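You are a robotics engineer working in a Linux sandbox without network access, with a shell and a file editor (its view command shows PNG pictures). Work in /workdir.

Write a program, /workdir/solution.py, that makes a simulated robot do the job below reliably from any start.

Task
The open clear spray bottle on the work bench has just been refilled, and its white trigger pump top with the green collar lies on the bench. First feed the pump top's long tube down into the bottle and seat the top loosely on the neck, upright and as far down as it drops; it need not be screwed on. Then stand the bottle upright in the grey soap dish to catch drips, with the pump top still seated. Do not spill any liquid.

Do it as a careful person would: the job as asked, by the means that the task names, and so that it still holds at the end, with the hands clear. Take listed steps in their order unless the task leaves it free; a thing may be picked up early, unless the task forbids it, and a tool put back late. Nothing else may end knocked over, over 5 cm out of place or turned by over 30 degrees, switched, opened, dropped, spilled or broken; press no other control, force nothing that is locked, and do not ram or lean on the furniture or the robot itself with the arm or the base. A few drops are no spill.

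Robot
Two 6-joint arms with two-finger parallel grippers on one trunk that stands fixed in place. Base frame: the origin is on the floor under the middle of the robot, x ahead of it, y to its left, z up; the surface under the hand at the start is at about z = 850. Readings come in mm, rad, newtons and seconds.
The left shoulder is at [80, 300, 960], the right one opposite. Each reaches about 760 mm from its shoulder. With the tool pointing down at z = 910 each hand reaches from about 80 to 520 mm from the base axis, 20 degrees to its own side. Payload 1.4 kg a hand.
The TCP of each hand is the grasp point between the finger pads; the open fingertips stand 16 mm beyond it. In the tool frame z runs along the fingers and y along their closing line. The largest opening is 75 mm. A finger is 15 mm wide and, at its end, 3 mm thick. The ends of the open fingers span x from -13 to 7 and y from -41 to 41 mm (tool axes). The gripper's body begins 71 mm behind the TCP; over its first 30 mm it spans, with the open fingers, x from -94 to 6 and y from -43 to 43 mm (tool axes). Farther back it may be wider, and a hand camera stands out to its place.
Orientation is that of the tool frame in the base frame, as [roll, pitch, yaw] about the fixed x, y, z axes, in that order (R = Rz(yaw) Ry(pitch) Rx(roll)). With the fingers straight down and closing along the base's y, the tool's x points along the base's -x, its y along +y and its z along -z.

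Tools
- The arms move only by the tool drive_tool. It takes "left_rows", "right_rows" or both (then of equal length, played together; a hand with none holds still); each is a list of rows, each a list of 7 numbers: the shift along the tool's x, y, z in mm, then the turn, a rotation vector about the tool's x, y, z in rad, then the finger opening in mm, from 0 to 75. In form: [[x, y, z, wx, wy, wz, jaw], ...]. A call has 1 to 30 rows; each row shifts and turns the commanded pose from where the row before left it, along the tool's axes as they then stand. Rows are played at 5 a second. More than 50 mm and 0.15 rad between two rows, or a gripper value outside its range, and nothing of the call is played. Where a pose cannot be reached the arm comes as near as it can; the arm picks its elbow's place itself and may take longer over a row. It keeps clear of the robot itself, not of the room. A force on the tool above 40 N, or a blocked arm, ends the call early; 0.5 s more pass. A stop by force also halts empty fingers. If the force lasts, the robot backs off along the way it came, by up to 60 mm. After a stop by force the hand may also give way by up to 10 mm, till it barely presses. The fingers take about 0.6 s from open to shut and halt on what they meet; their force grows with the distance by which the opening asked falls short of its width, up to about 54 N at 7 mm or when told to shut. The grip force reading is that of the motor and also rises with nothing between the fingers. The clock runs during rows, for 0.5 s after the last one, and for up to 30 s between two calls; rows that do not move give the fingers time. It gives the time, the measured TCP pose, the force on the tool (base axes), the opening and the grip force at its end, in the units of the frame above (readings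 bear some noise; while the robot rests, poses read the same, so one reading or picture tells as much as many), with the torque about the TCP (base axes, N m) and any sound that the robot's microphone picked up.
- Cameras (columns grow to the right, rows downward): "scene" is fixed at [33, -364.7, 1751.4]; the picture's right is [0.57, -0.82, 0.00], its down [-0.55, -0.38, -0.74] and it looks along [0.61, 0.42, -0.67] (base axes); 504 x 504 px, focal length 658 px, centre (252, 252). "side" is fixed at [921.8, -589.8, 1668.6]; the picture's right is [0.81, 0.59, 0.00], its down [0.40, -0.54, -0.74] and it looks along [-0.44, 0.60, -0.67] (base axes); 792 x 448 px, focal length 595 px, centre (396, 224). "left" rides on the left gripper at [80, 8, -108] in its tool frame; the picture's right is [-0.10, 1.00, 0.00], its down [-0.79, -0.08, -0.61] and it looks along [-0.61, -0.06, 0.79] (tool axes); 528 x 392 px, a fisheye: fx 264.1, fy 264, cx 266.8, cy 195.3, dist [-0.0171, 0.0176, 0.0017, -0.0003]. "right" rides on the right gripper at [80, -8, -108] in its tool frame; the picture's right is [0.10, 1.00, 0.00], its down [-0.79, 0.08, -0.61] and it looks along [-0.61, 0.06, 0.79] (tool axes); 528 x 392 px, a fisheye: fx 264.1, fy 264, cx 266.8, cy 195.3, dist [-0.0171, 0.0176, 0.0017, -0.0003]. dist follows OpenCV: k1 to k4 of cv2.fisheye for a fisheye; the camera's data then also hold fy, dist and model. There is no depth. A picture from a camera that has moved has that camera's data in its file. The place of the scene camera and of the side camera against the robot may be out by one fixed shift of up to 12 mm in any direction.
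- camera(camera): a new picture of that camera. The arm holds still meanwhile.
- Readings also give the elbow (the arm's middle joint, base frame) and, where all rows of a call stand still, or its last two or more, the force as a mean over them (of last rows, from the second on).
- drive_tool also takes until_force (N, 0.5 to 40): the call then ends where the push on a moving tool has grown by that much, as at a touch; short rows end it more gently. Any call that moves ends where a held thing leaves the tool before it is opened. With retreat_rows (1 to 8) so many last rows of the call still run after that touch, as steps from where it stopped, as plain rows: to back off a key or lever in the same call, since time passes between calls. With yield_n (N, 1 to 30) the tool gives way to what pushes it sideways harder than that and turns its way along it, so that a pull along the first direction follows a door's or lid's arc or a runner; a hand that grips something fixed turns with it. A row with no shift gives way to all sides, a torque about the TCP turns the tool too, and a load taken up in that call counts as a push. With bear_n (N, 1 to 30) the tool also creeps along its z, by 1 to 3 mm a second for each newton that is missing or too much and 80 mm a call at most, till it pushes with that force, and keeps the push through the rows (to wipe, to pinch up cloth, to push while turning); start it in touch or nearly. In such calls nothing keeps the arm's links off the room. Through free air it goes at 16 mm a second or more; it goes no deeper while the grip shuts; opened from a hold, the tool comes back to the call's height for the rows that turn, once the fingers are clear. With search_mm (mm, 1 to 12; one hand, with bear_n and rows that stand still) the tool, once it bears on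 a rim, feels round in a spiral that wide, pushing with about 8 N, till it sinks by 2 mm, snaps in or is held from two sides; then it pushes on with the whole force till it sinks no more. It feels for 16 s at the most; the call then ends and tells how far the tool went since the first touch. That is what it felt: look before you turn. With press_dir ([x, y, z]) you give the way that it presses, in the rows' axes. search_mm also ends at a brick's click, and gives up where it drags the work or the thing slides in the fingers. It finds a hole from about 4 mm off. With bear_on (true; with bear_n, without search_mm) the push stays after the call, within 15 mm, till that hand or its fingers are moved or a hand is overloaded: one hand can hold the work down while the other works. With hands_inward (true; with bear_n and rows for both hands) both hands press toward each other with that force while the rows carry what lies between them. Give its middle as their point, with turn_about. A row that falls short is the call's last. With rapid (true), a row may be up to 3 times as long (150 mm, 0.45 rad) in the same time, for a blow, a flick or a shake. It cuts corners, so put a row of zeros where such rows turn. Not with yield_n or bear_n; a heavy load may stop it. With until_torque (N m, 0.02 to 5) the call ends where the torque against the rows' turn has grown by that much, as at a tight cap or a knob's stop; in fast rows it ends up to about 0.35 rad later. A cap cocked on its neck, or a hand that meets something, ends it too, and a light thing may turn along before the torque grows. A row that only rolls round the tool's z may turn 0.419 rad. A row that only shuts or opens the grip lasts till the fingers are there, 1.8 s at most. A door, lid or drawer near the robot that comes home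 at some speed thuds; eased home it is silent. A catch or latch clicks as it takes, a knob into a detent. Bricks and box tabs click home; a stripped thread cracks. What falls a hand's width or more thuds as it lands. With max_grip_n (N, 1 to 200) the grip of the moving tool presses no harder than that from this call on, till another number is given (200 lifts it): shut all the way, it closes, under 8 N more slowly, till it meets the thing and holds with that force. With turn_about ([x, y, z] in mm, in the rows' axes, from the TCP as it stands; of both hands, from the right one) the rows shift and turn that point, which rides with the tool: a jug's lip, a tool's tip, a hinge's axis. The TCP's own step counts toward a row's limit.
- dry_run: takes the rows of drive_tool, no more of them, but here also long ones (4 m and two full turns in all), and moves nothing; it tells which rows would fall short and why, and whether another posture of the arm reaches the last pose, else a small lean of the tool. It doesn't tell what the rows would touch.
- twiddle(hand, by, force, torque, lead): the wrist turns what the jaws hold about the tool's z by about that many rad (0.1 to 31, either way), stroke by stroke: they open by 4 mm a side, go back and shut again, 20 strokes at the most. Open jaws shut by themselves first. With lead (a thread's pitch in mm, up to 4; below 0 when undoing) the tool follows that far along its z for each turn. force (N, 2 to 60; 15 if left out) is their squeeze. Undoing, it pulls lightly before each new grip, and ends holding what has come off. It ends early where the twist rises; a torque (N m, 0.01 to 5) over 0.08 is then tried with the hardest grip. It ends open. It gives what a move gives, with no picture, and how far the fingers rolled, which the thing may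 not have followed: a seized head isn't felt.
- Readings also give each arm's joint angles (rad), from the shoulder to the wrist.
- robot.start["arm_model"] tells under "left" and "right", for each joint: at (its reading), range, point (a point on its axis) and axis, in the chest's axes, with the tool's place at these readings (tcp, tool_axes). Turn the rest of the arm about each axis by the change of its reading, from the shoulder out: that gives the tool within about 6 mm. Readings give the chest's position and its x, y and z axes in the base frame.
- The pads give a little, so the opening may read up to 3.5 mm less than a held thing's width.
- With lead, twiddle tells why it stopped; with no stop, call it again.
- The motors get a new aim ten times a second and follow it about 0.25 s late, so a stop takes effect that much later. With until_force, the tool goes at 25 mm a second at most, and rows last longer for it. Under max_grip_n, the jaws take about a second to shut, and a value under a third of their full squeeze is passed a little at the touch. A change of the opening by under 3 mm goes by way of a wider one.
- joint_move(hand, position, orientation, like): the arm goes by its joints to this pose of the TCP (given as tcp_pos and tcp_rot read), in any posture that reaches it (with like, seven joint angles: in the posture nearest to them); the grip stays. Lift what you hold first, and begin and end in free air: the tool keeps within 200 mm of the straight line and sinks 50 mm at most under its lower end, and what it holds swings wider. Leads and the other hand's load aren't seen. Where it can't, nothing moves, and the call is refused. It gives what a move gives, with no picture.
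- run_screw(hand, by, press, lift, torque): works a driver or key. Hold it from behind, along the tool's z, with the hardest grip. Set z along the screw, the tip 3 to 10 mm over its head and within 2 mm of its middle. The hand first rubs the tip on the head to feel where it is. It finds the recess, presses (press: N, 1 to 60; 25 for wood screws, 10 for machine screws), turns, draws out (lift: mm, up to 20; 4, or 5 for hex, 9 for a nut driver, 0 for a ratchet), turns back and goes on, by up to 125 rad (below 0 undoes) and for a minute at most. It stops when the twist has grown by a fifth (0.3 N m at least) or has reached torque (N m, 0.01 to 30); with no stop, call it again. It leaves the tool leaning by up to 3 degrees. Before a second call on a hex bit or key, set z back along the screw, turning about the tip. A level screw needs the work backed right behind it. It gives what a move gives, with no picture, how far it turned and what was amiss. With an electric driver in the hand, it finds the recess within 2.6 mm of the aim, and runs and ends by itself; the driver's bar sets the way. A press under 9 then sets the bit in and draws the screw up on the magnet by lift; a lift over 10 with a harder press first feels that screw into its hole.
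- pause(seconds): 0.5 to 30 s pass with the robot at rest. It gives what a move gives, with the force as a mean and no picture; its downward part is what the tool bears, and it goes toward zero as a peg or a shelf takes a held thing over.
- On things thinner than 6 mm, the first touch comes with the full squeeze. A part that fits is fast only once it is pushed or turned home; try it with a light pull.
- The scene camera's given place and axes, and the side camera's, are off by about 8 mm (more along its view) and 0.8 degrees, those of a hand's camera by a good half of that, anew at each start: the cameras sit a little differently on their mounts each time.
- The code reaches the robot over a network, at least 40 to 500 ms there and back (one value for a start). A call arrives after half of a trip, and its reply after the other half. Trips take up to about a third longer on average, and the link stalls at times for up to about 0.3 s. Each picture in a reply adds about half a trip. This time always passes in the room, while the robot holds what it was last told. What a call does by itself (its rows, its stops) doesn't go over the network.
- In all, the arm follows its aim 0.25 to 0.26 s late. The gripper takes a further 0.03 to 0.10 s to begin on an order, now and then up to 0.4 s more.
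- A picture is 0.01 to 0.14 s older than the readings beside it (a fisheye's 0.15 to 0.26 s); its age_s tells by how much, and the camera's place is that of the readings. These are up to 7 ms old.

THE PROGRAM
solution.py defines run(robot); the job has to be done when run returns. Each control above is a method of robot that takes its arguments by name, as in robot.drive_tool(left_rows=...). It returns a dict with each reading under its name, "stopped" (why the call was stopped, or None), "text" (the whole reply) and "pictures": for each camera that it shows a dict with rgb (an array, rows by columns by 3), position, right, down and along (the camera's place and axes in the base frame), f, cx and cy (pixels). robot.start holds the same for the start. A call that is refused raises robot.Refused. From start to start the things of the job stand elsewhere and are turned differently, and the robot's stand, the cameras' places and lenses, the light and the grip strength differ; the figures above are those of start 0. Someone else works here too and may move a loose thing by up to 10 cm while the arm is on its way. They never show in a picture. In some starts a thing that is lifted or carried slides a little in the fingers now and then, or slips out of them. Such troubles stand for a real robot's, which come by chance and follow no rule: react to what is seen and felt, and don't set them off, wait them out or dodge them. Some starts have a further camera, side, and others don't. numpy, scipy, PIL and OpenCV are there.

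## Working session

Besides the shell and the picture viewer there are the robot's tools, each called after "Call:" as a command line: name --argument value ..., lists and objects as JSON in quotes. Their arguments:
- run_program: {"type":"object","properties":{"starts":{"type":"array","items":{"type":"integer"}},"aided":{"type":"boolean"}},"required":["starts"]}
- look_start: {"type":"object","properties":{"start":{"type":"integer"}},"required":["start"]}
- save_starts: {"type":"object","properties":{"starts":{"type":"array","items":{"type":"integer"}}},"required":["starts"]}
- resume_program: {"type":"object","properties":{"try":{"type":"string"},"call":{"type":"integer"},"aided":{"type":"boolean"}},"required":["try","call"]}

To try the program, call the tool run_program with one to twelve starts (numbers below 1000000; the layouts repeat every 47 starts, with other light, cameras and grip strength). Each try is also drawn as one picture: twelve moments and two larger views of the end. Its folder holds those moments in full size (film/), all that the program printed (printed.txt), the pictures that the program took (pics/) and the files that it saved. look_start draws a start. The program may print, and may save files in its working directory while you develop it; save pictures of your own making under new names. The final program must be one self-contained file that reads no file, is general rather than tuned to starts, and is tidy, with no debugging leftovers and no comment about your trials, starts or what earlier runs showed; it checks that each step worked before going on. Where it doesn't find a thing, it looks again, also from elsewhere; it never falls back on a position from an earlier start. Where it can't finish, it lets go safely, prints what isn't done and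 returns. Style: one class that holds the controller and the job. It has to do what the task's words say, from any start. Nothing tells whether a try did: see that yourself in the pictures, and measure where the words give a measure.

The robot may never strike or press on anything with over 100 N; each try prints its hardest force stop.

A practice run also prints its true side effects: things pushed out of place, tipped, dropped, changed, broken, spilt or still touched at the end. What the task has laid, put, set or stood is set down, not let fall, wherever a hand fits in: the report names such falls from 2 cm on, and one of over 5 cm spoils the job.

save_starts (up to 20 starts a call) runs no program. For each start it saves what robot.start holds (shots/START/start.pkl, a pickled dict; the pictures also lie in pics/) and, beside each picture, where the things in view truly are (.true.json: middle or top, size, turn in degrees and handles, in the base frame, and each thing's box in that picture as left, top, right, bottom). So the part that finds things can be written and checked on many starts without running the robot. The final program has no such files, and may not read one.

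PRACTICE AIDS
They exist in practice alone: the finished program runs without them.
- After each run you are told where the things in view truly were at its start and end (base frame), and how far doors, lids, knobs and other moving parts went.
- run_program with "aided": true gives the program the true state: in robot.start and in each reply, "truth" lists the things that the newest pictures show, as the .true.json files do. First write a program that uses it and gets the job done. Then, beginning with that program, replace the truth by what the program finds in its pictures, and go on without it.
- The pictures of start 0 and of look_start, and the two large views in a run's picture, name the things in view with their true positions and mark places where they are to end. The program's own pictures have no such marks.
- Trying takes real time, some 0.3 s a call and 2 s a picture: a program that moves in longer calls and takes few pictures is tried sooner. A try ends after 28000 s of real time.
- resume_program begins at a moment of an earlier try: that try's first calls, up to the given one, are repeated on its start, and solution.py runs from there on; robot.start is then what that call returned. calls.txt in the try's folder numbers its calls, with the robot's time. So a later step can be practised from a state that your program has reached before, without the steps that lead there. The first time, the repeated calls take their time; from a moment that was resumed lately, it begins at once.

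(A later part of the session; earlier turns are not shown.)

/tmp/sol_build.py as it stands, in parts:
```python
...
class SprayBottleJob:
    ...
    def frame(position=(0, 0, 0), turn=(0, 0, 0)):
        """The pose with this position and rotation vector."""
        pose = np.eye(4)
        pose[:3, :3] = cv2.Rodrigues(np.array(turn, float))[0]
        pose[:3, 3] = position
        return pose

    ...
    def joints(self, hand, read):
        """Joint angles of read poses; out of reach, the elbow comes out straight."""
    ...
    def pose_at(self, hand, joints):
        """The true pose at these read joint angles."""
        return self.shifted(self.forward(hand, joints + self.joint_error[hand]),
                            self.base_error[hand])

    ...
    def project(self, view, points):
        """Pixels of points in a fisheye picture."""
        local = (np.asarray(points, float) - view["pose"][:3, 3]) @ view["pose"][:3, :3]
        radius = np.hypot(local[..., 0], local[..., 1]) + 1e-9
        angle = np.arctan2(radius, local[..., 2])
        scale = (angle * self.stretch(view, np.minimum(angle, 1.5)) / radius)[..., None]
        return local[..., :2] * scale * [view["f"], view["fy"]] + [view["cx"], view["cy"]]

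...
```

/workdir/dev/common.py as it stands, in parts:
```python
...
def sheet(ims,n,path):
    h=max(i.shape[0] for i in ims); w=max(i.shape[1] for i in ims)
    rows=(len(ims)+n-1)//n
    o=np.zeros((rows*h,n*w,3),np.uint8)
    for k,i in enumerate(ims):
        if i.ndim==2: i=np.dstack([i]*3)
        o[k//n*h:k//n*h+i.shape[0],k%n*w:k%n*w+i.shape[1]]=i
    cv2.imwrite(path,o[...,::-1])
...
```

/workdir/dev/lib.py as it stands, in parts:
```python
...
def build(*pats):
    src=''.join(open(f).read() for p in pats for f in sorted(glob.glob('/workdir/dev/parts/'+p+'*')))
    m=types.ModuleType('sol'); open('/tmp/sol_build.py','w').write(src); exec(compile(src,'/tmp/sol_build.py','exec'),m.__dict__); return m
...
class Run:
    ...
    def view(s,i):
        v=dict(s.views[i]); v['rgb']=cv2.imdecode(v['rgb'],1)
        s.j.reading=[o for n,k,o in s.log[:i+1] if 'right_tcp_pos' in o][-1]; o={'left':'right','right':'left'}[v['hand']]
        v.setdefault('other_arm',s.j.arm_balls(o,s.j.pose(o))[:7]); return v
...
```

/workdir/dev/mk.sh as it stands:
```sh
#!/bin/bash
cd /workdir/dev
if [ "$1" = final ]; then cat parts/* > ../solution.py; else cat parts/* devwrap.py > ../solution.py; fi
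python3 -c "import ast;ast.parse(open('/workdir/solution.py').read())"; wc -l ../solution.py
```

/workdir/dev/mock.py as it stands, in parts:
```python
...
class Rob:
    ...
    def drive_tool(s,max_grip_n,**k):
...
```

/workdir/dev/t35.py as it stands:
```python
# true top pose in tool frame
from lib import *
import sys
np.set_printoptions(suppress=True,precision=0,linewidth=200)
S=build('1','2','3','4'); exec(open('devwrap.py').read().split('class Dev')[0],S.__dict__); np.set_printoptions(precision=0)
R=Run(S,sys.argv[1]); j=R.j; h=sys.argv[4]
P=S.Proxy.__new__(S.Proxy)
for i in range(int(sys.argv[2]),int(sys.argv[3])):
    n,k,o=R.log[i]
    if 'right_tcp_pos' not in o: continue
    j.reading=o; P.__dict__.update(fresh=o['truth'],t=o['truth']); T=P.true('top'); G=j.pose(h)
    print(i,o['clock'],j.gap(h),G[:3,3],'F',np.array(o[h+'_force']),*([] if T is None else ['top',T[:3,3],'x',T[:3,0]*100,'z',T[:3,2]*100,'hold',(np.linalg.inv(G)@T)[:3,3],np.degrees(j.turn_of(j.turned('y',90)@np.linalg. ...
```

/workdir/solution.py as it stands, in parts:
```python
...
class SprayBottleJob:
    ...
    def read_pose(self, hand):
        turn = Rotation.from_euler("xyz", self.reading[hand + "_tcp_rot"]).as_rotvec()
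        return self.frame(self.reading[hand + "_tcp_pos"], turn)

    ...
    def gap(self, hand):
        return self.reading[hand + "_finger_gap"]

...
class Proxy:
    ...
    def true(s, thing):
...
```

Call:
run_program --starts '[26,28,31,32,36,12,39,40,42,43,46,69]' --aided true

```text
start 26: the program ran to its end; ended at 226 s after 186 calls; force stops 0; side effects: none; picture: runs/025_start26/film.png
truly, at the start (base frame, mm): spray head middle [478.0, -155.0, 883.0], turned -91.0 degrees; spray bottle middle [597.0, -120.0, 969.0], turned 156.0 degrees; soap dish middle [607.0, 95.0, 862.0], turned -76.0 degrees; spray nozzle middle [477.0, -282.0, 859.0], turned to 90.0 degrees (shut 0.0, open 90.0); trigger middle [477.0, -248.0, 868.0], turned to -0.0 degrees (shut 0.0, open 19.0); left bench drawer middle [571.0, 307.0, 712.0], slid to 0.0 (shut 0.0, open 340.0); scouring sponge middle [700.0, 350.0, 865.0]; middle bench drawer middle [571.0, -220.0, 712.0], slid to 0.0 (shut 0.0, open 340.0); measuring jug middle [719.0, -470.0, 922.0], turned -120.0 degrees
truly, at the end (base frame, mm): spray head middle [615.0, 98.0, 1013.0], turned -50.0 degrees; spray bottle middle [614.0, 99.0, 978.0], turned 112.0 degrees; soap dish middle [607.0, 95.0, 862.0], turned -76.0 degrees; utility room light switch middle [113.0, 583.0, 1203.0], turned to 7.0 degrees (shut -7.0, open 7.0); bathroom light switch middle [86.0, 583.0, 1203.0], turned to 7.0 degrees (shut -7.0, open 7.0); trigger middle [636.0, 73.0, 1102.0], turned to -0.0 degrees (shut 0.0, open 19.0); spray nozzle middle [645.0, 62.0, 1134.0], turned to 90.0 degrees (shut 0.0, open 90.0)
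truly, parts that move: spray nozzle turns from 0 (shut) to 90 (open) degrees: 90 at the start, 90 to 90 on the way, 90 at the end; trigger turns from 0 (shut) to 19 (open) degrees: -0 at the start, -0 to -0 on the way, -0 at the end; left bench drawer slides from 0 (shut) to 340 (open) mm: 0 at the start, 0 to 0 on the way, 0 at the end; middle bench drawer slides from 0 (shut) to 340 (open) mm: 0 at the start, 0 to 0 on the way, 0 at the end; utility room light switch turns from -7 (shut) to 7 (open) degrees: 7 at the start, 7 to 7 on the way, 7 at the end; bathroom light switch turns from -7 (shut) to 7 (open) degrees: 7 at the start, 7 to 7 on the way, 7 at the end

start 28: the program ran to its end; ended at 507 s after 289 calls; force stops 0; side effects: spray bench/cap on the floor; picture: runs/025_start28/film.png
truly, at the start (base frame, mm): spray head middle [471.0, -55.0, 883.0], turned -91.0 degrees; spray bottle middle [694.0, 3.0, 969.0], turned 140.0 degrees; soap dish middle [574.0, 189.0, 862.0], turned 55.0 degrees; spray nozzle middle [470.0, -182.0, 859.0], turned to 90.0 degrees (shut 0.0, open 90.0); trigger middle [470.0, -148.0, 868.0], turned to -0.0 degrees (shut 0.0, open 19.0); left bench drawer middle [621.0, 407.0, 712.0], slid to 0.0 (shut 0.0, open 340.0); measuring jug middle [713.0, -370.0, 922.0], turned -120.0 degrees; middle bench drawer middle [621.0, -120.0, 712.0], slid to 0.0 (shut 0.0, open 340.0); scouring sponge middle [750.0, 450.0, 865.0]; bottle brush middle [597.0, -700.0, 882.0], turned -88.0 degrees; right bench drawer middle [621.0, -647.0, 712.0], slid to 0.0 (shut 0.0, open 340.0)
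truly, at the end (base frame, mm): spray head middle [261.0, -822.0, 27.0], turned 168.0 degrees; spray bottle middle [596.0, -2.0, 969.0], turned 138.0 degrees; soap dish middle [574.0, 189.0, 862.0], turned 55.0 degrees; measuring jug middle [713.0, -370.0, 922.0], turned -120.0 degrees
truly, parts that move: spray nozzle turns from 0 (shut) to 90 (open) degrees: 90 at the start, 90 to 90 on the way, 90 at the end; trigger turns from 0 (shut) to 19 (open) degrees: -0 at the start, -0 to -0 on the way, -0 at the end; left bench drawer slides from 0 (shut) to 340 (open) mm: 0 at the start, 0 to 0 on the way, 0 at the end; middle bench drawer slides from 0 (shut) to 340 (open) mm: 0 at the start, 0 to 0 on the way, 0 at the end; right bench drawer slides from 0 (shut) to 340 (open) mm: 0 at the start, 0 to 0 on the way, 0 at the end; utility room light switch turns from -7 (shut) to 7 (open) degrees: 7 at the start, 7 to 7 on the way, 7 at the end; bathroom light switch turns from -7 (shut) to 7 (open) degrees: 7 at the start, 7 to 7 on the way, 7 at the end
advance: the bottle has slid down in the fingers
advance: the top is not seen where it was
advance: the bottle, the dish and the top are not all to be seen
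advance: the bottle, the dish and the top are not all to be seen
advance: the bottle, the dish and the top are not all to be seen
advance: the bottle, the dish and the top are not all to be seen
Not done: the bottle is not seen standing in the dish with its top seated.

start 31: the program ran to its end; ended at 360 s after 225 calls; force stops 0; side effects: none; picture: runs/025_start31/film.png
truly, at the start (base frame, mm): spray head middle [499.0, -115.0, 883.0], turned -91.0 degrees; spray bottle middle [746.0, -58.0, 969.0], turned 168.0 degrees; soap dish middle [643.0, 204.0, 862.0], turned -4.0 degrees; spray nozzle middle [498.0, -242.0, 859.0], turned to 90.0 degrees (shut 0.0, open 90.0); trigger middle [498.0, -208.0, 868.0], turned to -0.0 degrees (shut 0.0, open 19.0); left bench drawer middle [521.0, 307.0, 712.0], slid to 0.0 (shut 0.0, open 340.0); scouring sponge middle [650.0, 350.0, 865.0]; middle bench drawer middle [521.0, -220.0, 712.0], slid to 0.0 (shut 0.0, open 340.0); bar of soap middle [810.0, 310.0, 865.0], turned -75.0 degrees; nail brush middle [810.0, 450.0, 867.0], turned -70.0 degrees
truly, at the end (base frame, mm): spray head middle [651.0, 203.0, 1013.0], turned 34.0 degrees; spray bottle middle [650.0, 203.0, 978.0], turned 176.0 degrees; soap dish middle [643.0, 204.0, 862.0], turned -4.0 degrees; utility room light switch middle [63.0, 583.0, 1203.0], turned to 7.0 degrees (shut -7.0, open 7.0); bathroom light switch middle [36.0, 583.0, 1203.0], turned to 7.0 degrees (shut -7.0, open 7.0); trigger middle [678.0, 222.0, 1102.0], turned to -0.0 degrees (shut 0.0, open 19.0); spray nozzle middle [690.0, 230.0, 1134.0], turned to 90.0 degrees (shut 0.0, open 90.0); scouring sponge middle [650.0, 350.0, 865.0]
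truly, parts that move: spray nozzle turns from 0 (shut) to 90 (open) degrees: 90 at the start, 90 to 90 on the way, 90 at the end; trigger turns from 0 (shut) to 19 (open) degrees: -0 at the start, -0 to -0 on the way, -0 at the end; left bench drawer slides from 0 (shut) to 340 (open) mm: 0 at the start, 0 to 0 on the way, 0 at the end; middle bench drawer slides from 0 (shut) to 340 (open) mm: 0 at the start, 0 to 0 on the way, 0 at the end; utility room light switch turns from -7 (shut) to 7 (open) degrees: 7 at the start, 7 to 7 on the way, 7 at the end; bathroom light switch turns from -7 (shut) to 7 (open) degrees: 7 at the start, 7 to 7 on the way, 7 at the end; soap dispenser pump slides from 0 (shut) to 13 (open) mm: -0 at the start, -0 to -0 on the way, -0 at the end

start 32: the program ran to its end; ended at 393 s after 231 calls; force stops 0; side effects: none; picture: runs/025_start32/film.png
truly, at the start (base frame, mm): spray head middle [462.0, -55.0, 883.0], turned -91.0 degrees; spray bottle middle [701.0, -36.0, 969.0], turned 11.0 degrees; soap dish middle [723.0, 104.0, 862.0], turned 50.0 degrees; spray nozzle middle [461.0, -182.0, 859.0], turned to 90.0 degrees (shut 0.0, open 90.0); trigger middle [461.0, -148.0, 868.0], turned to -0.0 degrees (shut 0.0, open 19.0); left bench drawer middle [621.0, 407.0, 712.0], slid to 0.0 (shut 0.0, open 340.0); measuring jug middle [703.0, -370.0, 922.0], turned -120.0 degrees; middle bench drawer middle [621.0, -120.0, 712.0], slid to 0.0 (shut 0.0, open 340.0); scouring sponge middle [750.0, 450.0, 865.0]; bottle brush middle [588.0, -700.0, 882.0], turned -88.0 degrees; right bench drawer middle [621.0, -647.0, 712.0], slid to 0.0 (shut 0.0, open 340.0)
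truly, at the end (base frame, mm): spray head middle [729.0, 106.0, 1013.0], turned -10.0 degrees; spray bottle middle [728.0, 106.0, 978.0], turned 50.0 degrees; soap dish middle [723.0, 104.0, 862.0], turned 50.0 degrees; utility room light switch middle [163.0, 683.0, 1203.0], turned to 7.0 degrees (shut -7.0, open 7.0); measuring jug middle [703.0, -370.0, 922.0], turned -120.0 degrees
truly, parts that move: spray nozzle turns from 0 (shut) to 90 (open) degrees: 90 at the start, 90 to 90 on the way, 90 at the end; trigger turns from 0 (shut) to 19 (open) degrees: -0 at the start, -0 to -0 on the way, -0 at the end; left bench drawer slides from 0 (shut) to 340 (open) mm: 0 at the start, 0 to 0 on the way, 0 at the end; middle bench drawer slides from 0 (shut) to 340 (open) mm: 0 at the start, 0 to 0 on the way, 0 at the end; right bench drawer slides from 0 (shut) to 340 (open) mm: 0 at the start, 0 to 0 on the way, 0 at the end; utility room light switch turns from -7 (shut) to 7 (open) degrees: 7 at the start, 7 to 7 on the way, 7 at the end; bathroom light switch turns from -7 (shut) to 7 (open) degrees: 7 at the start, 7 to 7 on the way, 7 at the end

start 36: the program ran to its end; ended at 300 s after 228 calls; force stops 0; side effects: none; picture: runs/025_start36/film.png
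truly, at the start (base frame, mm): spray head middle [499.0, -103.0, 883.0], turned -91.0 degrees; spray bottle middle [572.0, -137.0, 969.0], turned 64.0 degrees; soap dish middle [700.0, 113.0, 862.0], turned 85.0 degrees; spray nozzle middle [498.0, -230.0, 859.0], turned to 90.0 degrees (shut 0.0, open 90.0); trigger middle [498.0, -196.0, 868.0], turned to -0.0 degrees (shut 0.0, open 19.0); middle bench drawer middle [521.0, -270.0, 712.0], slid to 0.0 (shut 0.0, open 340.0); left bench drawer middle [521.0, 257.0, 712.0], slid to 0.0 (shut 0.0, open 340.0); scouring sponge middle [650.0, 300.0, 865.0]; measuring jug middle [740.0, -419.0, 922.0], turned -120.0 degrees; bar of soap middle [810.0, 260.0, 865.0], turned -75.0 degrees; nail brush middle [810.0, 400.0, 867.0], turned -70.0 degrees
truly, at the end (base frame, mm): spray head middle [709.0, 117.0, 1013.0], turned 110.0 degrees; spray bottle middle [709.0, 117.0, 978.0], turned 89.0 degrees; soap dish middle [700.0, 113.0, 862.0], turned 85.0 degrees; spray nozzle middle [693.0, 162.0, 1134.0], turned to 90.0 degrees (shut 0.0, open 90.0); scouring sponge middle [650.0, 300.0, 865.0]; trigger middle [698.0, 148.0, 1102.0], turned to -0.0 degrees (shut 0.0, open 19.0)
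truly, parts that move: spray nozzle turns from 0 (shut) to 90 (open) degrees: 90 at the start, 90 to 90 on the way, 90 at the end; trigger turns from 0 (shut) to 19 (open) degrees: -0 at the start, -0 to -0 on the way, -0 at the end; middle bench drawer slides from 0 (shut) to 340 (open) mm: 0 at the start, 0 to 0 on the way, 0 at the end; left bench drawer slides from 0 (shut) to 340 (open) mm: 0 at the start, 0 to 0 on the way, 0 at the end; utility room light switch turns from -7 (shut) to 7 (open) degrees: 7 at the start, 7 to 7 on the way, 7 at the end; bathroom light switch turns from -7 (shut) to 7 (open) degrees: 7 at the start, 7 to 7 on the way, 7 at the end; soap dispenser pump slides from 0 (shut) to 13 (open) mm: -0 at the start, -0 to -0 on the way, -0 at the end

start 12: the program ran to its end; ended at 522 s after 438 calls; force stops 0; side effects: none; picture: runs/025_start12/film.png
truly, at the start (base frame, mm): spray head middle [549.0, -46.0, 883.0], turned -91.0 degrees; spray bottle middle [736.0, -121.0, 969.0], turned 79.0 degrees; soap dish middle [747.0, 166.0, 862.0], turned -82.0 degrees; spray nozzle middle [548.0, -173.0, 859.0], turned to 90.0 degrees (shut 0.0, open 90.0); trigger middle [548.0, -139.0, 868.0], turned to -0.0 degrees (shut 0.0, open 19.0); left bench drawer middle [571.0, 307.0, 712.0], slid to 0.0 (shut 0.0, open 340.0); middle bench drawer middle [571.0, -220.0, 712.0], slid to 0.0 (shut 0.0, open 340.0); scouring sponge middle [700.0, 350.0, 865.0]; measuring jug middle [790.0, -362.0, 922.0], turned -120.0 degrees
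truly, at the end (base frame, mm): spray head middle [491.0, -7.0, 1003.0], turned 12.0 degrees; spray bottle middle [490.0, -7.0, 969.0], turned 79.0 degrees; soap dish middle [747.0, 166.0, 862.0], turned -82.0 degrees; trigger middle [523.0, 0.0, 1093.0], turned to -0.0 degrees (shut 0.0, open 19.0); spray nozzle middle [537.0, 3.0, 1124.0], turned to 90.0 degrees (shut 0.0, open 90.0)
truly, parts that move: spray nozzle turns from 0 (shut) to 90 (open) degrees: 90 at the start, 90 to 90 on the way, 90 at the end; trigger turns from 0 (shut) to 19 (open) degrees: -0 at the start, -0 to -0 on the way, -0 at the end; left bench drawer slides from 0 (shut) to 340 (open) mm: 0 at the start, 0 to 0 on the way, 0 at the end; middle bench drawer slides from 0 (shut) to 340 (open) mm: 0 at the start, 0 to 0 on the way, 0 at the end; utility room light switch turns from -7 (shut) to 7 (open) degrees: 7 at the start, 7 to 7 on the way, 7 at the end; bathroom light switch turns from -7 (shut) to 7 (open) degrees: 7 at the start, 7 to 7 on the way, 7 at the end; soap dispenser pump slides from 0 (shut) to 13 (open) mm: -0 at the start, -0 to -0 on the way, -0 at the end
advance: the dish is not seen where it was
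advance: the dish is not seen where it was
advance: the dish is not seen where it was
advance: the dish is not seen where it was
advance: the dish is not seen where it was
Not done: the bottle is not seen standing in the dish with its top seated.

start 39: the program ran to its end; ended at 271 s after 182 calls; force stops 0; side effects: none; picture: runs/025_start39/film.png
truly, at the start (base frame, mm): spray head middle [455.0, -105.0, 883.0], turned -91.0 degrees; spray bottle middle [625.0, -88.0, 969.0], turned 80.0 degrees; soap dish middle [646.0, 120.0, 862.0], turned -34.0 degrees; trigger middle [454.0, -198.0, 868.0], turned to -0.0 degrees (shut 0.0, open 19.0); left bench drawer middle [521.0, 357.0, 712.0], slid to 0.0 (shut 0.0, open 340.0); middle bench drawer middle [521.0, -170.0, 712.0], slid to 0.0 (shut 0.0, open 340.0); scouring sponge middle [650.0, 400.0, 865.0]; measuring jug middle [696.0, -420.0, 922.0], turned -120.0 degrees; bar of soap middle [810.0, 360.0, 865.0], turned -75.0 degrees; right bench drawer middle [521.0, -697.0, 712.0], slid to 0.0 (shut 0.0, open 340.0)
truly, at the end (base frame, mm): spray head middle [644.0, 127.0, 1013.0], turned 91.0 degrees; spray bottle middle [644.0, 127.0, 978.0], turned 146.0 degrees; soap dish middle [646.0, 120.0, 862.0], turned -34.0 degrees; spray nozzle middle [643.0, 175.0, 1134.0], turned to 89.9 degrees (shut 0.0, open 90.0); trigger middle [644.0, 160.0, 1102.0], turned to -0.0 degrees (shut 0.0, open 19.0); utility room light switch middle [63.0, 633.0, 1203.0], turned to 7.0 degrees (shut -7.0, open 7.0); bathroom light switch middle [36.0, 633.0, 1203.0], turned to 7.0 degrees (shut -7.0, open 7.0); scouring sponge middle [650.0, 400.0, 865.0]; measuring jug middle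 [696.0, -420.0, 922.0], turned -120.0 degrees
truly, parts that move: trigger turns from 0 (shut) to 19 (open) degrees: -0 at the start, -0 to -0 on the way, -0 at the end; left bench drawer slides from 0 (shut) to 340 (open) mm: 0 at the start, 0 to 0 on the way, 0 at the end; middle bench drawer slides from 0 (shut) to 340 (open) mm: 0 at the start, 0 to 0 on the way, 0 at the end; right bench drawer slides from 0 (shut) to 340 (open) mm: 0 at the start, 0 to 0 on the way, 0 at the end; utility room light switch turns from -7 (shut) to 7 (open) degrees: 7 at the start, 7 to 7 on the way, 7 at the end; bathroom light switch turns from -7 (shut) to 7 (open) degrees: 7 at the start, 7 to 7 on the way, 7 at the end; spray nozzle turns from 0 (shut) to 90 (open) degrees: 90 at the start, 89.9 to 90 on the way, 89.9 at the end; shower gel bottle flip lid turns from 0 (shut) to 150 (open) degrees: -0 at the start, -0 to -0 on the way, -0 at the end

start 40: the program ran to its end; ended at 278 s after 192 calls; force stops 0; side effects: none; picture: runs/025_start40/film.png
truly, at the start (base frame, mm): spray head middle [549.0, -100.0, 883.0], turned -91.0 degrees; spray bottle middle [690.0, -29.0, 969.0], turned 158.0 degrees; soap dish middle [625.0, 111.0, 862.0], turned -76.0 degrees; spray nozzle middle [548.0, -227.0, 859.0], turned to 90.0 degrees (shut 0.0, open 90.0); trigger middle [548.0, -193.0, 868.0], turned to -0.0 degrees (shut 0.0, open 19.0); left bench drawer middle [571.0, 307.0, 712.0], slid to 0.0 (shut 0.0, open 340.0); middle bench drawer middle [571.0, -220.0, 712.0], slid to 0.0 (shut 0.0, open 340.0); scouring sponge middle [700.0, 350.0, 865.0]; measuring jug middle [790.0, -415.0, 922.0], turned -120.0 degrees
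truly, at the end (base frame, mm): spray head middle [625.0, 113.0, 1013.0], turned -55.0 degrees; spray bottle middle [624.0, 114.0, 978.0], turned 108.0 degrees; soap dish middle [625.0, 111.0, 862.0], turned -76.0 degrees; trigger middle [644.0, 86.0, 1102.0], turned to -0.0 degrees (shut 0.0, open 19.0); spray nozzle middle [652.0, 74.0, 1134.0], turned to 90.0 degrees (shut 0.0, open 90.0)
truly, parts that move: spray nozzle turns from 0 (shut) to 90 (open) degrees: 90 at the start, 90 to 90 on the way, 90 at the end; trigger turns from 0 (shut) to 19 (open) degrees: -0 at the start, -0 to -0 on the way, -0 at the end; left bench drawer slides from 0 (shut) to 340 (open) mm: 0 at the start, 0 to 0 on the way, 0 at the end; middle bench drawer slides from 0 (shut) to 340 (open) mm: 0 at the start, 0 to 0 on the way, 0 at the end; utility room light switch turns from -7 (shut) to 7 (open) degrees: 7 at the start, 7 to 7 on the way, 7 at the end; bathroom light switch turns from -7 (shut) to 7 (open) degrees: 7 at the start, 7 to 7 on the way, 7 at the end; junior shampoo bottle flip lid turns from 0 (shut) to 150 (open) degrees: -0 at the start, -0 to -0 on the way, -0 at the end; shower gel bottle flip lid turns from 0 (shut) to 150 (open) degrees: -0 at the start, -0 to -0 on the way, -0 at the end

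start 42: the program ran to its end; ended at 248 s after 176 calls; force stops 0; side effects: none; picture: runs/025_start42/film.png
truly, at the start (base frame, mm): spray head middle [499.0, -131.0, 883.0], turned -91.0 degrees; spray bottle middle [589.0, -29.0, 969.0], turned -131.0 degrees; soap dish middle [630.0, 128.0, 862.0], turned 51.0 degrees; spray nozzle middle [498.0, -258.0, 859.0], turned to 90.0 degrees (shut 0.0, open 90.0); trigger middle [498.0, -224.0, 868.0], turned to -0.0 degrees (shut 0.0, open 19.0); left bench drawer middle [521.0, 257.0, 712.0], slid to 0.0 (shut 0.0, open 340.0); scouring sponge middle [650.0, 300.0, 865.0]; middle bench drawer middle [521.0, -270.0, 712.0], slid to 0.0 (shut 0.0, open 340.0); bar of soap middle [810.0, 260.0, 865.0], turned -75.0 degrees; nail brush middle [810.0, 400.0, 867.0], turned -70.0 degrees
truly, at the end (base frame, mm): spray head middle [631.0, 128.0, 1013.0], turned 32.0 degrees; spray bottle middle [630.0, 127.0, 978.0], turned -126.0 degrees; soap dish middle [630.0, 128.0, 862.0], turned 51.0 degrees; utility room light switch middle [63.0, 533.0, 1203.0], turned to 7.0 degrees (shut -7.0, open 7.0); bathroom light switch middle [36.0, 533.0, 1203.0], turned to 7.0 degrees (shut -7.0, open 7.0); trigger middle [659.0, 145.0, 1102.0], turned to -0.0 degrees (shut 0.0, open 19.0); spray nozzle middle [671.0, 153.0, 1134.0], turned to 90.0 degrees (shut 0.0, open 90.0); scouring sponge middle [650.0, 300.0, 865.0]
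truly, parts that move: spray nozzle turns from 0 (shut) to 90 (open) degrees: 90 at the start, 90 to 90 on the way, 90 at the end; trigger turns from 0 (shut) to 19 (open) degrees: -0 at the start, -0 to -0 on the way, -0 at the end; left bench drawer slides from 0 (shut) to 340 (open) mm: 0 at the start, 0 to 0 on the way, 0 at the end; middle bench drawer slides from 0 (shut) to 340 (open) mm: 0 at the start, 0 to 0 on the way, 0 at the end; utility room light switch turns from -7 (shut) to 7 (open) degrees: 7 at the start, 7 to 7 on the way, 7 at the end; bathroom light switch turns from -7 (shut) to 7 (open) degrees: 7 at the start, 7 to 7 on the way, 7 at the end; soap dispenser pump slides from 0 (shut) to 13 (open) mm: -0 at the start, -0 to -0 on the way, -0 at the end

start 43: the program ran to its end; ended at 360 s after 256 calls; force stops 0; side effects: none; picture: runs/025_start43/film.png
truly, at the start (base frame, mm): spray head middle [491.0, -105.0, 883.0], turned -91.0 degrees; spray bottle middle [621.0, -15.0, 969.0], turned -165.0 degrees; soap dish middle [691.0, 114.0, 862.0], turned -160.0 degrees; spray nozzle middle [490.0, -232.0, 859.0], turned to 90.0 degrees (shut 0.0, open 90.0); trigger middle [490.0, -198.0, 868.0], turned to -0.0 degrees (shut 0.0, open 19.0); left bench drawer middle [671.0, 357.0, 712.0], slid to 0.0 (shut 0.0, open 340.0); middle bench drawer middle [671.0, -170.0, 712.0], slid to 0.0 (shut 0.0, open 340.0); measuring jug middle [733.0, -420.0, 922.0], turned -120.0 degrees; scouring sponge middle [800.0, 400.0, 865.0]
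truly, at the end (base frame, mm): spray head middle [689.0, 115.0, 1013.0], turned 26.0 degrees; spray bottle middle [688.0, 115.0, 978.0], turned -166.0 degrees; soap dish middle [691.0, 114.0, 862.0], turned -160.0 degrees; utility room light switch middle [214.0, 633.0, 1203.0], turned to 7.0 degrees (shut -7.0, open 7.0)
truly, parts that move: spray nozzle turns from 0 (shut) to 90 (open) degrees: 90 at the start, 90 to 90 on the way, 90 at the end; trigger turns from 0 (shut) to 19 (open) degrees: -0 at the start, -0 to -0 on the way, -0 at the end; left bench drawer slides from 0 (shut) to 340 (open) mm: 0 at the start, 0 to 0 on the way, 0 at the end; middle bench drawer slides from 0 (shut) to 340 (open) mm: 0 at the start, 0 to 0 on the way, 0 at the end; utility room light switch turns from -7 (shut) to 7 (open) degrees: 7 at the start, 7 to 7 on the way, 7 at the end; bathroom light switch turns from -7 (shut) to 7 (open) degrees: 7 at the start, 7 to 7 on the way, 7 at the end
advance: the dish is not seen where it was

start 46: the program ran to its end; ended at 212 s after 177 calls; force stops 0; side effects: none; picture: runs/025_start46/film.png
truly, at the start (base frame, mm): spray head middle [449.0, -110.0, 883.0], turned -91.0 degrees; spray bottle middle [633.0, -156.0, 969.0], turned 55.0 degrees; soap dish middle [640.0, 79.0, 862.0], turned -155.0 degrees; spray nozzle middle [448.0, -237.0, 859.0], turned to 90.0 degrees (shut 0.0, open 90.0); trigger middle [448.0, -203.0, 868.0], turned to -0.0 degrees (shut 0.0, open 19.0); left bench drawer middle [471.0, 257.0, 712.0], slid to 0.0 (shut 0.0, open 340.0); scouring sponge middle [600.0, 300.0, 865.0]; middle bench drawer middle [471.0, -270.0, 712.0], slid to 0.0 (shut 0.0, open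 340.0); bar of soap middle [760.0, 260.0, 865.0], turned -75.0 degrees; nail brush middle [760.0, 400.0, 867.0], turned -70.0 degrees; measuring jug middle [690.0, -426.0, 922.0], turned -120.0 degrees
truly, at the end (base frame, mm): spray head middle [638.0, 80.0, 1013.0], turned -3.0 degrees; spray bottle middle [638.0, 80.0, 978.0], turned 25.0 degrees; soap dish middle [640.0, 79.0, 862.0], turned -155.0 degrees; scouring sponge middle [600.0, 300.0, 865.0]; measuring jug middle [690.0, -426.0, 922.0], turned -120.0 degrees; middle bench drawer middle [471.0, -270.0, 712.0], slid to 0.0 (shut 0.0, open 340.0); left bench drawer middle [471.0, 257.0, 712.0], slid to 0.0 (shut 0.0, open 340.0); trigger middle [671.0, 78.0, 1102.0], turned to -0.0 degrees (shut 0.0, open 19.0)
truly, parts that move: spray nozzle turns from 0 (shut) to 90 (open) degrees: 90 at the start, 90 to 90 on the way, 90 at the end; trigger turns from 0 (shut) to 19 (open) degrees: -0 at the start, -0 to -0 on the way, -0 at the end; left bench drawer slides from 0 (shut) to 340 (open) mm: 0 at the start, 0 to 0 on the way, 0 at the end; middle bench drawer slides from 0 (shut) to 340 (open) mm: 0 at the start, 0 to 0 on the way, 0 at the end; utility room light switch turns from -7 (shut) to 7 (open) degrees: 7 at the start, 7 to 7 on the way, 7 at the end; shower gel bottle flip lid turns from 0 (shut) to 150 (open) degrees: -0 at the start, -0 to -0 on the way, -0 at the end; junior shampoo bottle flip lid turns from 0 (shut) to 150 (open) degrees: -0 at the start, -0 to -0 on the way, -0 at the end; soap dispenser pump slides from 0 (shut) to 13 (open) mm: -0 at the start, -0 to -0 on the way, -0 at the end

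start 69: the program ran to its end; ended at 291 s after 226 calls; force stops 0; side effects: none; picture: runs/025_start69/film.png
truly, at the start (base frame, mm): spray head middle [551.0, -155.0, 883.0], turned -91.0 degrees; spray bottle middle [630.0, -109.0, 969.0], turned -64.0 degrees; soap dish middle [694.0, 128.0, 862.0], turned 106.0 degrees; spray nozzle middle [550.0, -282.0, 859.0], turned to 90.0 degrees (shut 0.0, open 90.0); trigger middle [550.0, -248.0, 868.0], turned to -0.0 degrees (shut 0.0, open 19.0); left bench drawer middle [721.0, 307.0, 712.0], slid to 0.0 (shut 0.0, open 340.0); middle bench drawer middle [721.0, -220.0, 712.0], slid to 0.0 (shut 0.0, open 340.0); measuring jug middle [793.0, -470.0, 922.0], turned -120.0 degrees; utility room light switch middle [263.0, 583.0, 1203.0], turned to 7.0 degrees (shut -7.0, open 7.0)
truly, at the end (base frame, mm): spray head middle [700.0, 130.0, 1013.0], turned -34.0 degrees; spray bottle middle [700.0, 130.0, 978.0], turned -78.0 degrees; soap dish middle [694.0, 128.0, 862.0], turned 106.0 degrees; utility room light switch middle [263.0, 583.0, 1203.0], turned to 7.0 degrees (shut -7.0, open 7.0); bathroom light switch middle [236.0, 583.0, 1203.0], turned to 7.0 degrees (shut -7.0, open 7.0)
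truly, parts that move: spray nozzle turns from 0 (shut) to 90 (open) degrees: 90 at the start, 90 to 90 on the way, 90 at the end; trigger turns from 0 (shut) to 19 (open) degrees: -0 at the start, -0 to -0 on the way, -0 at the end; left bench drawer slides from 0 (shut) to 340 (open) mm: 0 at the start, 0 to 0 on the way, 0 at the end; middle bench drawer slides from 0 (shut) to 340 (open) mm: 0 at the start, 0 to 0 on the way, 0 at the end; utility room light switch turns from -7 (shut) to 7 (open) degrees: 7 at the start, 7 to 7 on the way, 7 at the end; bathroom light switch turns from -7 (shut) to 7 (open) degrees: 7 at the start, 7 to 7 on the way, 7 at the end
```

```bash
cd /workdir/dev; cut -c1-170 ../runs/025_start28/dbg.txt | grep -v "map_clutter\|locate dish\|settle\|sight_neck" | head -34
```

```text
31 calibrate (np.int64(2601), {'left': array([-0.1,  0.2, -0. , -0.5, -0.1, -1.3]), 'right': array([-0.3,  0.3,  0.2, -0.7,  2.2,  1.1])})
42 locate bottle True [693.3   3.7 847.7] err -0.7 0.7 -2.3 / -2 q 0.88 0.63 0.88 0.88
42 locate_top True [ 470.2 -132.6  896.7] err -0.1 0.5 -1.4 / -0 0 -3 depth -1.0 q 0.81 0.82
46 confirm bottle err -0.7 0.8 -1.7 / -2 moved 3.8 q 0.84 0.83
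50 confirm bottle err 0.8 1.7 -0.9 / -0 moved 4.0 q 0.79 0.79
53 confirm bottle err -0.2 1.6 -0.4 / 1 moved 4.6 q 0.70 0.68
55 pick bottle left gap 40.2 [170.6   1.   -5.7] [ -0.1  -0.2 161.9] err -0.2 1.6 -0.4 / 1
61 lift 15.0 err 3.5 -0.6 23.5 / -1
63 check_hold!FAILED [187.9   2.1 -11. ] [  2.5  -0.6 162.3] err -0.8 2.2 6.1 / -1  q 0.76
63 carry_bottle!FAILED err -0.8 2.2 6.1 / -1 TRUE bottle [696.   3. 850.] tilt 1 top-b [-225.6 -136.1   48.1] tilt 79
63 advance!FAILED FAILED t=99.9
67 release TRUE bottle [699.   3. 850.] tilt 0 top-b [-228.6 -136.1   48.1] tilt 79
67 recover False
78 locate bottle True [699.8   3.2 848.1] err 0.8 0.2 -1.9 / 0 q 0.87
78 locate_top True [ 470.5 -132.7  896.8] err 0.1 0.4 -1.3 / -0 0 -2 depth -1.0 q 0.82 0.82
82 confirm bottle err 2.0 -0.0 -1.4 / -1 moved 2.8 q 0.86 0.85
86 confirm bottle err 3.1 1.0 -1.1 / -2 moved 2.8 q 0.79 0.75
90 confirm bottle err 2.1 1.3 -0.9 / 0 moved 4.7 q 0.66 0.63
95 pick bottle left gap 41.9 [167.6   0.6  -5.1] [ -0.4  -0.1 167.9] err 1.1 0.3 -0.9 / 0
99 lift 15.0 err 2.0 1.4 0.2 / 0
101 check_hold [167.   -2.3  -9.1] [  2.8   2.2 166.5] err -2.9 0.5 0.8 / -1  q 0.68
105 lift 15.0 err 3.4 1.4 1.9 / -1
107 check_hold [164.7  -4.   -9.3] [  1.9   2.5 165.1] err 2.1 0.0 4.1 / -2  q 0.67
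108 carry_bottle err 0.8 -1.5 3.7 / -3 TRUE bottle [590.   1. 863.] tilt 2 top-b [-119.6 -134.1   35.1] tilt 79
109 lower 2.5 TRUE bottle [591.   0. 849.] tilt 3 top-b [-120.6 -133.1   49.1] tilt 79
112 release TRUE bottle [596.  -2. 850.] tilt 0 top-b [-125.6 -131.1   48.1] tilt 79
112 advance False t=185.9
123 locate bottle True [596.8  -1.8 848.5] err 0.8 0.2 -1.5 / 0 q 0.82
123 locate_top True [ 470.5 -132.7  896.7] err 0.2 0.4 -1.4 / 0 0 -2 depth -1.0 q 0.81 0.82
123 plan_feeding right [16.  29.1 13. ]
127 confirm top err -0.6 0.4 -1.0 / -1 1 -1 moved 1.6 q 0.83 0.83
133 confirm top err -0.6 0.4 -0.5 / -0 1 -2 moved 0.9 q 0.82 0.82
136 confirm top err -0.2 0.9 -0.4 / -0 0 -6 moved 0.9 q 0.81 0.81
139 pick top right gap 31.7 [ -1.2  -1.6 -11.1] [ -0.1  -0.2 -11.6] err -1.5 0.9 -0.4 / -1 0 -4
```

```bash
cd /workdir/dev; for s in 12 43; do grep "dish\|pick bottle" ../runs/025_start$s/dbg.txt | cut -c1-130 | head -22; done
```

```text
42 locate dish True [744.6 164.6 849.1] err -2.4 -1.4 -0.9 / -3 q 0.37 0.58 0.88 0.88
56 pick bottle right gap 42.1 [169.9   0.5  -7.1] [ 0.2 -0.1 48. ] err -0.2 -0.9 1.0 / -1
108 locate dish True [742.8 165.2 848.8] err -4.2 -0.8 -1.2 / -4 q 0.81
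177 locate dish True [744.9 164.9 848.3] err -2.1 -1.1 -1.7 / -3 q 0.79
193 pick bottle left gap 42.5 [169.2  -0.2  -4.5] [ -0.5  -0.4 125.9] err 0.4 -1.2 1.3 / -1
198 confirm!FAILED dish err -2.1 -1.1 -1.7 / -3 moved 13.6 q 0.76
222 locate dish True [744.9 164.2 847.9] err -2.1 -1.8 -2.1 / -3 q 0.81
243 pick bottle left gap 44.1 [171.4  -0.6  -6.3] [ 0.2 -0.1 90.1] err 0.8 -1.4 0.5 / -1
248 confirm!FAILED dish err -2.1 -1.8 -2.1 / -3 moved 12.1 q 0.83
273 locate dish True [745.4 164.4 847.6] err -1.6 -1.6 -2.4 / -4 q 0.80
293 pick bottle left gap 43.3 [173.1  -0.6  -7.4] [  0.6   0.4 119.9] err 1.1 -0.2 1.4 / -1
298 confirm!FAILED dish err -1.6 -1.6 -2.4 / -4 moved 12.5 q 0.75
322 locate dish True [745.9 165.2 847.5] err -1.1 -0.8 -2.5 / -2 q 0.80
339 pick bottle left gap 42.5 [170.1  -0.8  -5.8] [ -0.1  -0.2 126.1] err -0.0 -1.0 1.3 / -2
344 confirm dish err 4.0 0.1 -2.4 / -3 moved 11.8 q 0.79 0.79
360 carry_bottle err 4.1 -0.7 4.7 / -1 TRUE bottle [741. 167. 885.] tilt 0 top-b [ -0.6  -0.1 233.9] tilt 0 in dish [-1.8 -5.8 35.
360 confirm!FAILED dish err 4.0 0.1 -2.4 / -3 moved 14.4 q 0.69
395 locate dish True [745.9 165.4 847.3] err -1.1 -0.6 -2.7 / -2 q 0.81
417 pick bottle left gap 44.1 [172.5   0.4  -7.2] [ 0.4  0.  90. ] err 1.3 -0.9 0.5 / -0
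422 confirm!FAILED dish err -1.1 -0.6 -2.7 / -2 moved 12.4 q 0.80
42 locate dish True [690.3 113.5 848.3] err -0.7 -0.5 -1.7 / -0 q 0.81 0.82 0.50 0.43
115 locate dish True [691.5 113.3 847. ] err 0.5 -0.7 -3.0 / -1 q 0.79
137 pick bottle left gap 40.3 [170.    1.4 -36.5] [1.1 9.9 6.2] err -0.7 2.2 -3.2 / -1
155 carry_bottle err 1.7 -1.1 3.7 / -2 TRUE bottle [690. 112. 889.] tilt 2 top-b [ -3.6  -1.3 234.6] tilt 2 in dish [ 1.6  1.5 39.
155 confirm!FAILED dish err 0.5 -0.7 -3.0 / -1 moved 14.5 q 0.65
187 locate dish True [691.9 113.8 845.9] err 0.9 -0.2 -4.1 / -1 q 0.79
210 pick bottle left gap 40.3 [169.8  -0.8 -34.7] [0.3 9.7 6.2] err -0.4 1.3 -2.5 / -1
232 carry_bottle err 2.6 -2.7 -7.5 / 5 TRUE bottle [691. 115. 904.] tilt 2 top-b [  2.5   2.8 235. ] tilt 2 in dish [-0.3 -0.9 54.
232 confirm dish err 1.2 1.1 -4.1 / -0 moved 2.9 q 0.75 0.75
236 lower -4.5 TRUE bottle [691. 117. 859.] tilt 2 top-b [  3.3   1.4 234.7] tilt 2 in dish [-1.  -2.8  9. ] -6
239 release TRUE bottle [688. 115. 859.] tilt 0 top-b [  1.   0. 234.] tilt 0 in dish [ 2.5 -2.   9. ] -6
250 locate dish True [694.  113.3 846.8] err 3.0 -0.7 -3.2 / 1 q 0.71
```

```bash
cd /workdir/dev; cut -c1-170 ../runs/025_start28/dbg.txt | grep -v "map_clutter\|locate dish\|sight_neck" | awk '$1>=139' | head -16; python3 t35.py 025_start28 139 165 right; for t in dish bottle top; do echo $t; grep -h "confirm.* $t" ../runs/02[1-5]*/dbg.txt | sed 's/.*moved //' | awk '{print int($1/2)*2}' | sort -n | uniq -c | awk '{printf "%s:%s ",$2,$1}'; echo; done; grep "confirm!F" ../runs/02[0-5]*/dbg.txt | grep -v start12 | cut -c9-140
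```

```text
139 pick top right gap 31.7 [ -1.2  -1.6 -11.1] [ -0.1  -0.2 -11.6] err -1.5 0.9 -0.4 / -1 0 -4
142 lift 110 err -0.3 2.2 -3.6 / 10 -45 -3
144 check_hold [ -5.7   0.4 -11.6] [-1.9 45.2 -8.2] err 1.6 -2.1 -2.1 / 4 -0 2  q 0.29 0.28 0.29 0.30 0.29 0.52 0.29 0.52 0.13 0.34 0.16 0.28 0.18
146 lift 110 err 1.7 -1.8 -2.4 / 3 -0 2
149 lower -2.3 TRUE bottle [596.  -2. 850.] tilt 0 top-b [ -97.1 -205.    48.1] tilt 79
154 confirm!FAILED top err 9.3 -26.9 -1.1 / 3 -0 2 moved 20.7 q 0.77
154 advance!FAILED FAILED t=260.0
155 recover False
157    !! None ['heard: thud, thud']
166 locate bottle True [596.8  -1.9 848. ] err 0.8 0.1 -2.0 / 0 q 0.80
170 locate_top False [ 500.9 -209.7  897. ] ? depth -1.0 q 0.10 0.13 0.10 0.14 0.14 0.13 0.11 0.12 0.09 0.09 0.08 0.08 0.09 0.08
184 locate bottle True [596.3  -1.2 847.2] err 0.3 0.8 -2.8 / 1 q 0.85
188 locate_top False [ 500.9 -209.7  897. ] ? depth -1.0 q 0.07 0.12 0.10 0.11 0.15 0.11 0.11 0.11 0.10 0.10 0.09 0.09 0.09 0.09
188 advance!FAILED FAILED t=323.5
188 recover True
199 locate bottle True [596.9  -1.5 847.8] err 0.9 0.5 -2.2 / -0 q 0.83
139 231.8 31.7 [ 473. -133.  887.] F [-2. -2. -0.] top [ 472. -133.  898.] x [ -3. -19. -98.] z [ -2. -98.  19.] hold [ -2.  -0. -11.] [ 0. -1. -8.]
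140 233.2 31.7 [ 473. -133.  887.] F [-3. -1. -0.] top [ 472. -133.  898.] x [ -3. -19. -98.] z [ -2. -98.  19.] hold [ -2.  -0. -11.] [ 0. -0. -8.]
141 235.9 32.2 [ 472. -133.  945.] F [ 0. -0. -2.] top [ 470. -135.  959.] x [-10.  57. -82.] z [ 10. -81. -57.] hold [ -4.  -1. -14.] [-6. 46. -9.]
142 237.3 32.2 [ 473. -134.  952.] F [-1. -1. -2.] top [ 470. -135.  966.] x [ -9.  57. -82.] z [ 11. -81. -58.] hold [ -4.  -1. -14.] [-6. 46. -8.]
145 243.3 32.2 [ 473. -134.  952.] F [ 1.  0. -2.] top [ 470. -135.  966.] x [ -9.  57. -82.] z [ 11. -81. -58.] hold [ -4.  -1. -14.] [-6. 46. -8.]
146 244.6 32.2 [ 473. -134.  951.] F [-5. -2. -2.] top [ 470. -135.  966.] x [ -9.  57. -82.] z [ 11. -81. -58.] hold [ -4.  -1. -14.] [-6. 46. -8.]
147 248.6 32.2 [ 502. -217.  935.] F [5. 5. 1.] top [ 497. -207.  947.] x [  1. -18. -98.] z [ 30. -94.  18.] hold [ -4.  -1. -16.] [-6. 46. -9.]
148 250.8 32.2 [ 503. -216.  905.] F [ 0. -0.  1.] top [ 498. -207.  917.] x [  2. -18. -98.] z [ 30. -94.  18.] hold [ -5.  -1. -15.] [-5. 46. -9.]
149 253.3 32.2 [ 504. -215.  886.] F [1. 0. 2.] top [ 499. -207.  898.] x [  2. -19. -98.] z [ 30. -93.  19.] hold [ -5.  -0. -15.] [-5. 46. -9.]
150 257.1 32.2 [ 504. -215.  886.] F [1. 2. 3.] top [ 499. -207.  898.] x [  2. -19. -98.] z [ 30. -93.  19.] hold [ -5.  -1. -15.] [-5. 46. -9.]
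151 258.4 32.2 [ 504. -216.  886.] F [2. 0. 0.] top [ 499. -207.  898.] x [  2. -19. -98.] z [ 30. -93.  19.] hold [ -5.  -0. -15.] [-5. 46. -9.]
152 260.0 40.0 [ 504. -217.  886.] F [ 0. -1.  1.] top [ 492. -186.  898.] x [  3. -19. -98.] z [ 30. -93.  19.] hold [  8.  -0. -34.] [-5. 46. -8.]
155 263.7 40.0 [ 485. -161.  924.] F [-2. -2.  0.] top [ 476. -148.  898.] x [ 14. -16. -98.] z [ 29. -94.  20.] hold [29. -9.  2.] [-3. 45. -3.]
156 267.4 40.0 [ 485. -160.  924.] F [-1. -2.  0.] top [ 476. -148.  898.] x [ 14. -16. -98.] z [ 29. -94.  20.] hold [29. -9.  2.] [-3. 45. -3.]
157 273.5 75.0 [ 325. -354. 1119.] F [3. 0. 3.]
158 276.0 75.0 [ 364. -127. 1120.] F [-1. -2. -3.]
161 279.3 75.0 [ 340. -224. 1040.] F [1. 2. 2.]
164 282.8 75.0 [ 324. -355. 1119.] F [-2.  2. -3.]
dish
0:29 2:19 4:15 6:6 8:2 10:1 12:4 14:2 
bottle
0:82 2:189 4:62 6:14 
top
0:76 2:29 4:3 20:1 
024_start36/dbg.txt:153 confirm!FAILED dish err -0.6 1.5 -1.5 / -3 moved 0.0 q 0.00
025_start28/dbg.txt:154 confirm!FAILED top err 9.3 -26.9 -1.1 / 3 -0 2 moved 20.7 q 0.77
025_start43/dbg.txt:155 confirm!FAILED dish err 0.5 -0.7 -3.0 / -1 moved 14.5 q 0.65
```

```bash
cd /workdir/dev; cat > /tmp/m.py <<'E'
from lib import *
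S=build('1','2','3','4'); R=Run(S,'025_start28'); j=R.j
def g(im): return np.uint8(255*(im/255.)**0.6)
ims=[]
for i,c,half,z in ((143,(470,-100,990),90,3),(153,(492,-150,900),90,3),(144,None,0,0),(154,None,0,0)):
    v=R.view(i)
    if c is None: ims.append(g(v['rgb'][::-1,::-1])); continue
    im=cv2.resize(v['rgb'],None,fx=z,fy=z,interpolation=cv2.INTER_CUBIC); u=j.project(v,c)*z
    ims.append(g(cv2.getRectSubPix(im,(2*half*z,392),tuple(map(float,u)))[::-1,::-1]))
sheet(ims,2,'/tmp/a.png')
for i in (151,152,155,156,157):
    n,k,o=R.log[i]; print(i,{a:(len(b),np.round(b[0],2).tolist()) for a,b in k.items() if 'rows' in a},o['right_grip_force'])
T=j.pose_at('right',j.joints('right',j.frame(R.log[156][2]['right_tcp_pos'],Rot.from_euler('xyz',R.log[156][2]['right_tcp_rot']).as_rotvec())))
for r in R.log[157][1]['right_rows'][:12]: T=T@j.frame(r[:3],r[3:6]); print(T[:3,3].round(),T[:3,2].round(2))
E
PYTHONPATH=.:$PYTHONPATH python3 /tmp/m.py
```

```text
151 {'right_rows': (2, [-4.65, 2.29, -4.25, -0.0, 0.01, 0.01, 0.0])} 17.2
152 {'right_rows': (2, [0.0, -0.0, 0.0, 0.0, -0.0, 0.0, 40.0])} 0.0
155 {'right_rows': (7, [-0.85, 0.5, -6.92, 0.0, 0.0, 0.0, 40.0])} 0.0
156 {'left_rows': (14, [-2.03, 16.38, -7.32, -0.01, 0.01, 0.0, 75.0])} 0.0
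157 {'right_rows': (26, [-18.44, 3.01, -15.05, -0.03, 0.01, 0.04, 75.0])} 0.1
[ 483. -158.  948.] [ 0.37 -0.75 -0.55]
[ 476. -154.  981.] [ 0.41 -0.72 -0.56]
[ 468. -152. 1015.] [ 0.46 -0.69 -0.57]
[ 462. -152. 1032.] [ 0.48 -0.67 -0.57]
[ 461. -159. 1032.] [ 0.46 -0.66 -0.59]
[ 458. -167. 1031.] [ 0.44 -0.65 -0.61]
[ 453. -178. 1031.] [ 0.41 -0.64 -0.65]
[ 447. -190. 1032.] [ 0.39 -0.61 -0.69]
[ 439. -203. 1033.] [ 0.35 -0.58 -0.74]
[ 430. -218. 1035.] [ 0.32 -0.53 -0.78]
[ 419. -232. 1039.] [ 0.3  -0.48 -0.83]
[ 408. -246. 1043.] [ 0.28 -0.42 -0.86]
```

View /tmp/a.png

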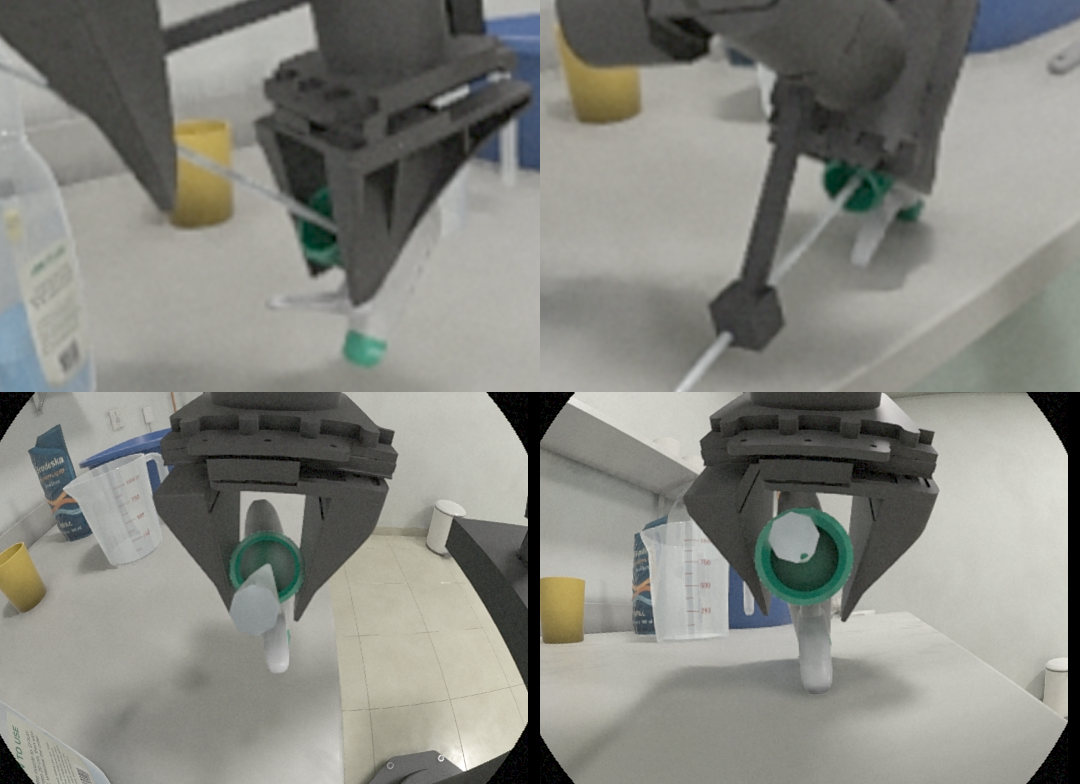

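```bash
cd /workdir/dev
./mk.sh; cat >> ../solution.py <<'E'

def experiment(j):
    r = j.robot
    def go(row, n=1):
        o = j.reading = r.drive_tool(right_rows=[row] * n, max_grip_n=18); T = r.true('top')
        print(o['clock'], row[:3], j.gap('right'), o['right_grip_force'], None if T is None else (T[:3, 3], T[:3, 0] * 100, (inv(j.read_pose('right')) @ T)[:3, 3]))
    go([0] * 6 + [0])
    for _ in range(4): go([0] * 6 + [40])
    go([0] * 6 + [40], 10)
    for _ in range(7): go([0, 0, -10, 0, 0, 0, 40])
    for w in (45, 50, 60, 75): go([0] * 6 + [w])
E
```

```text
1565 ../solution.py
```

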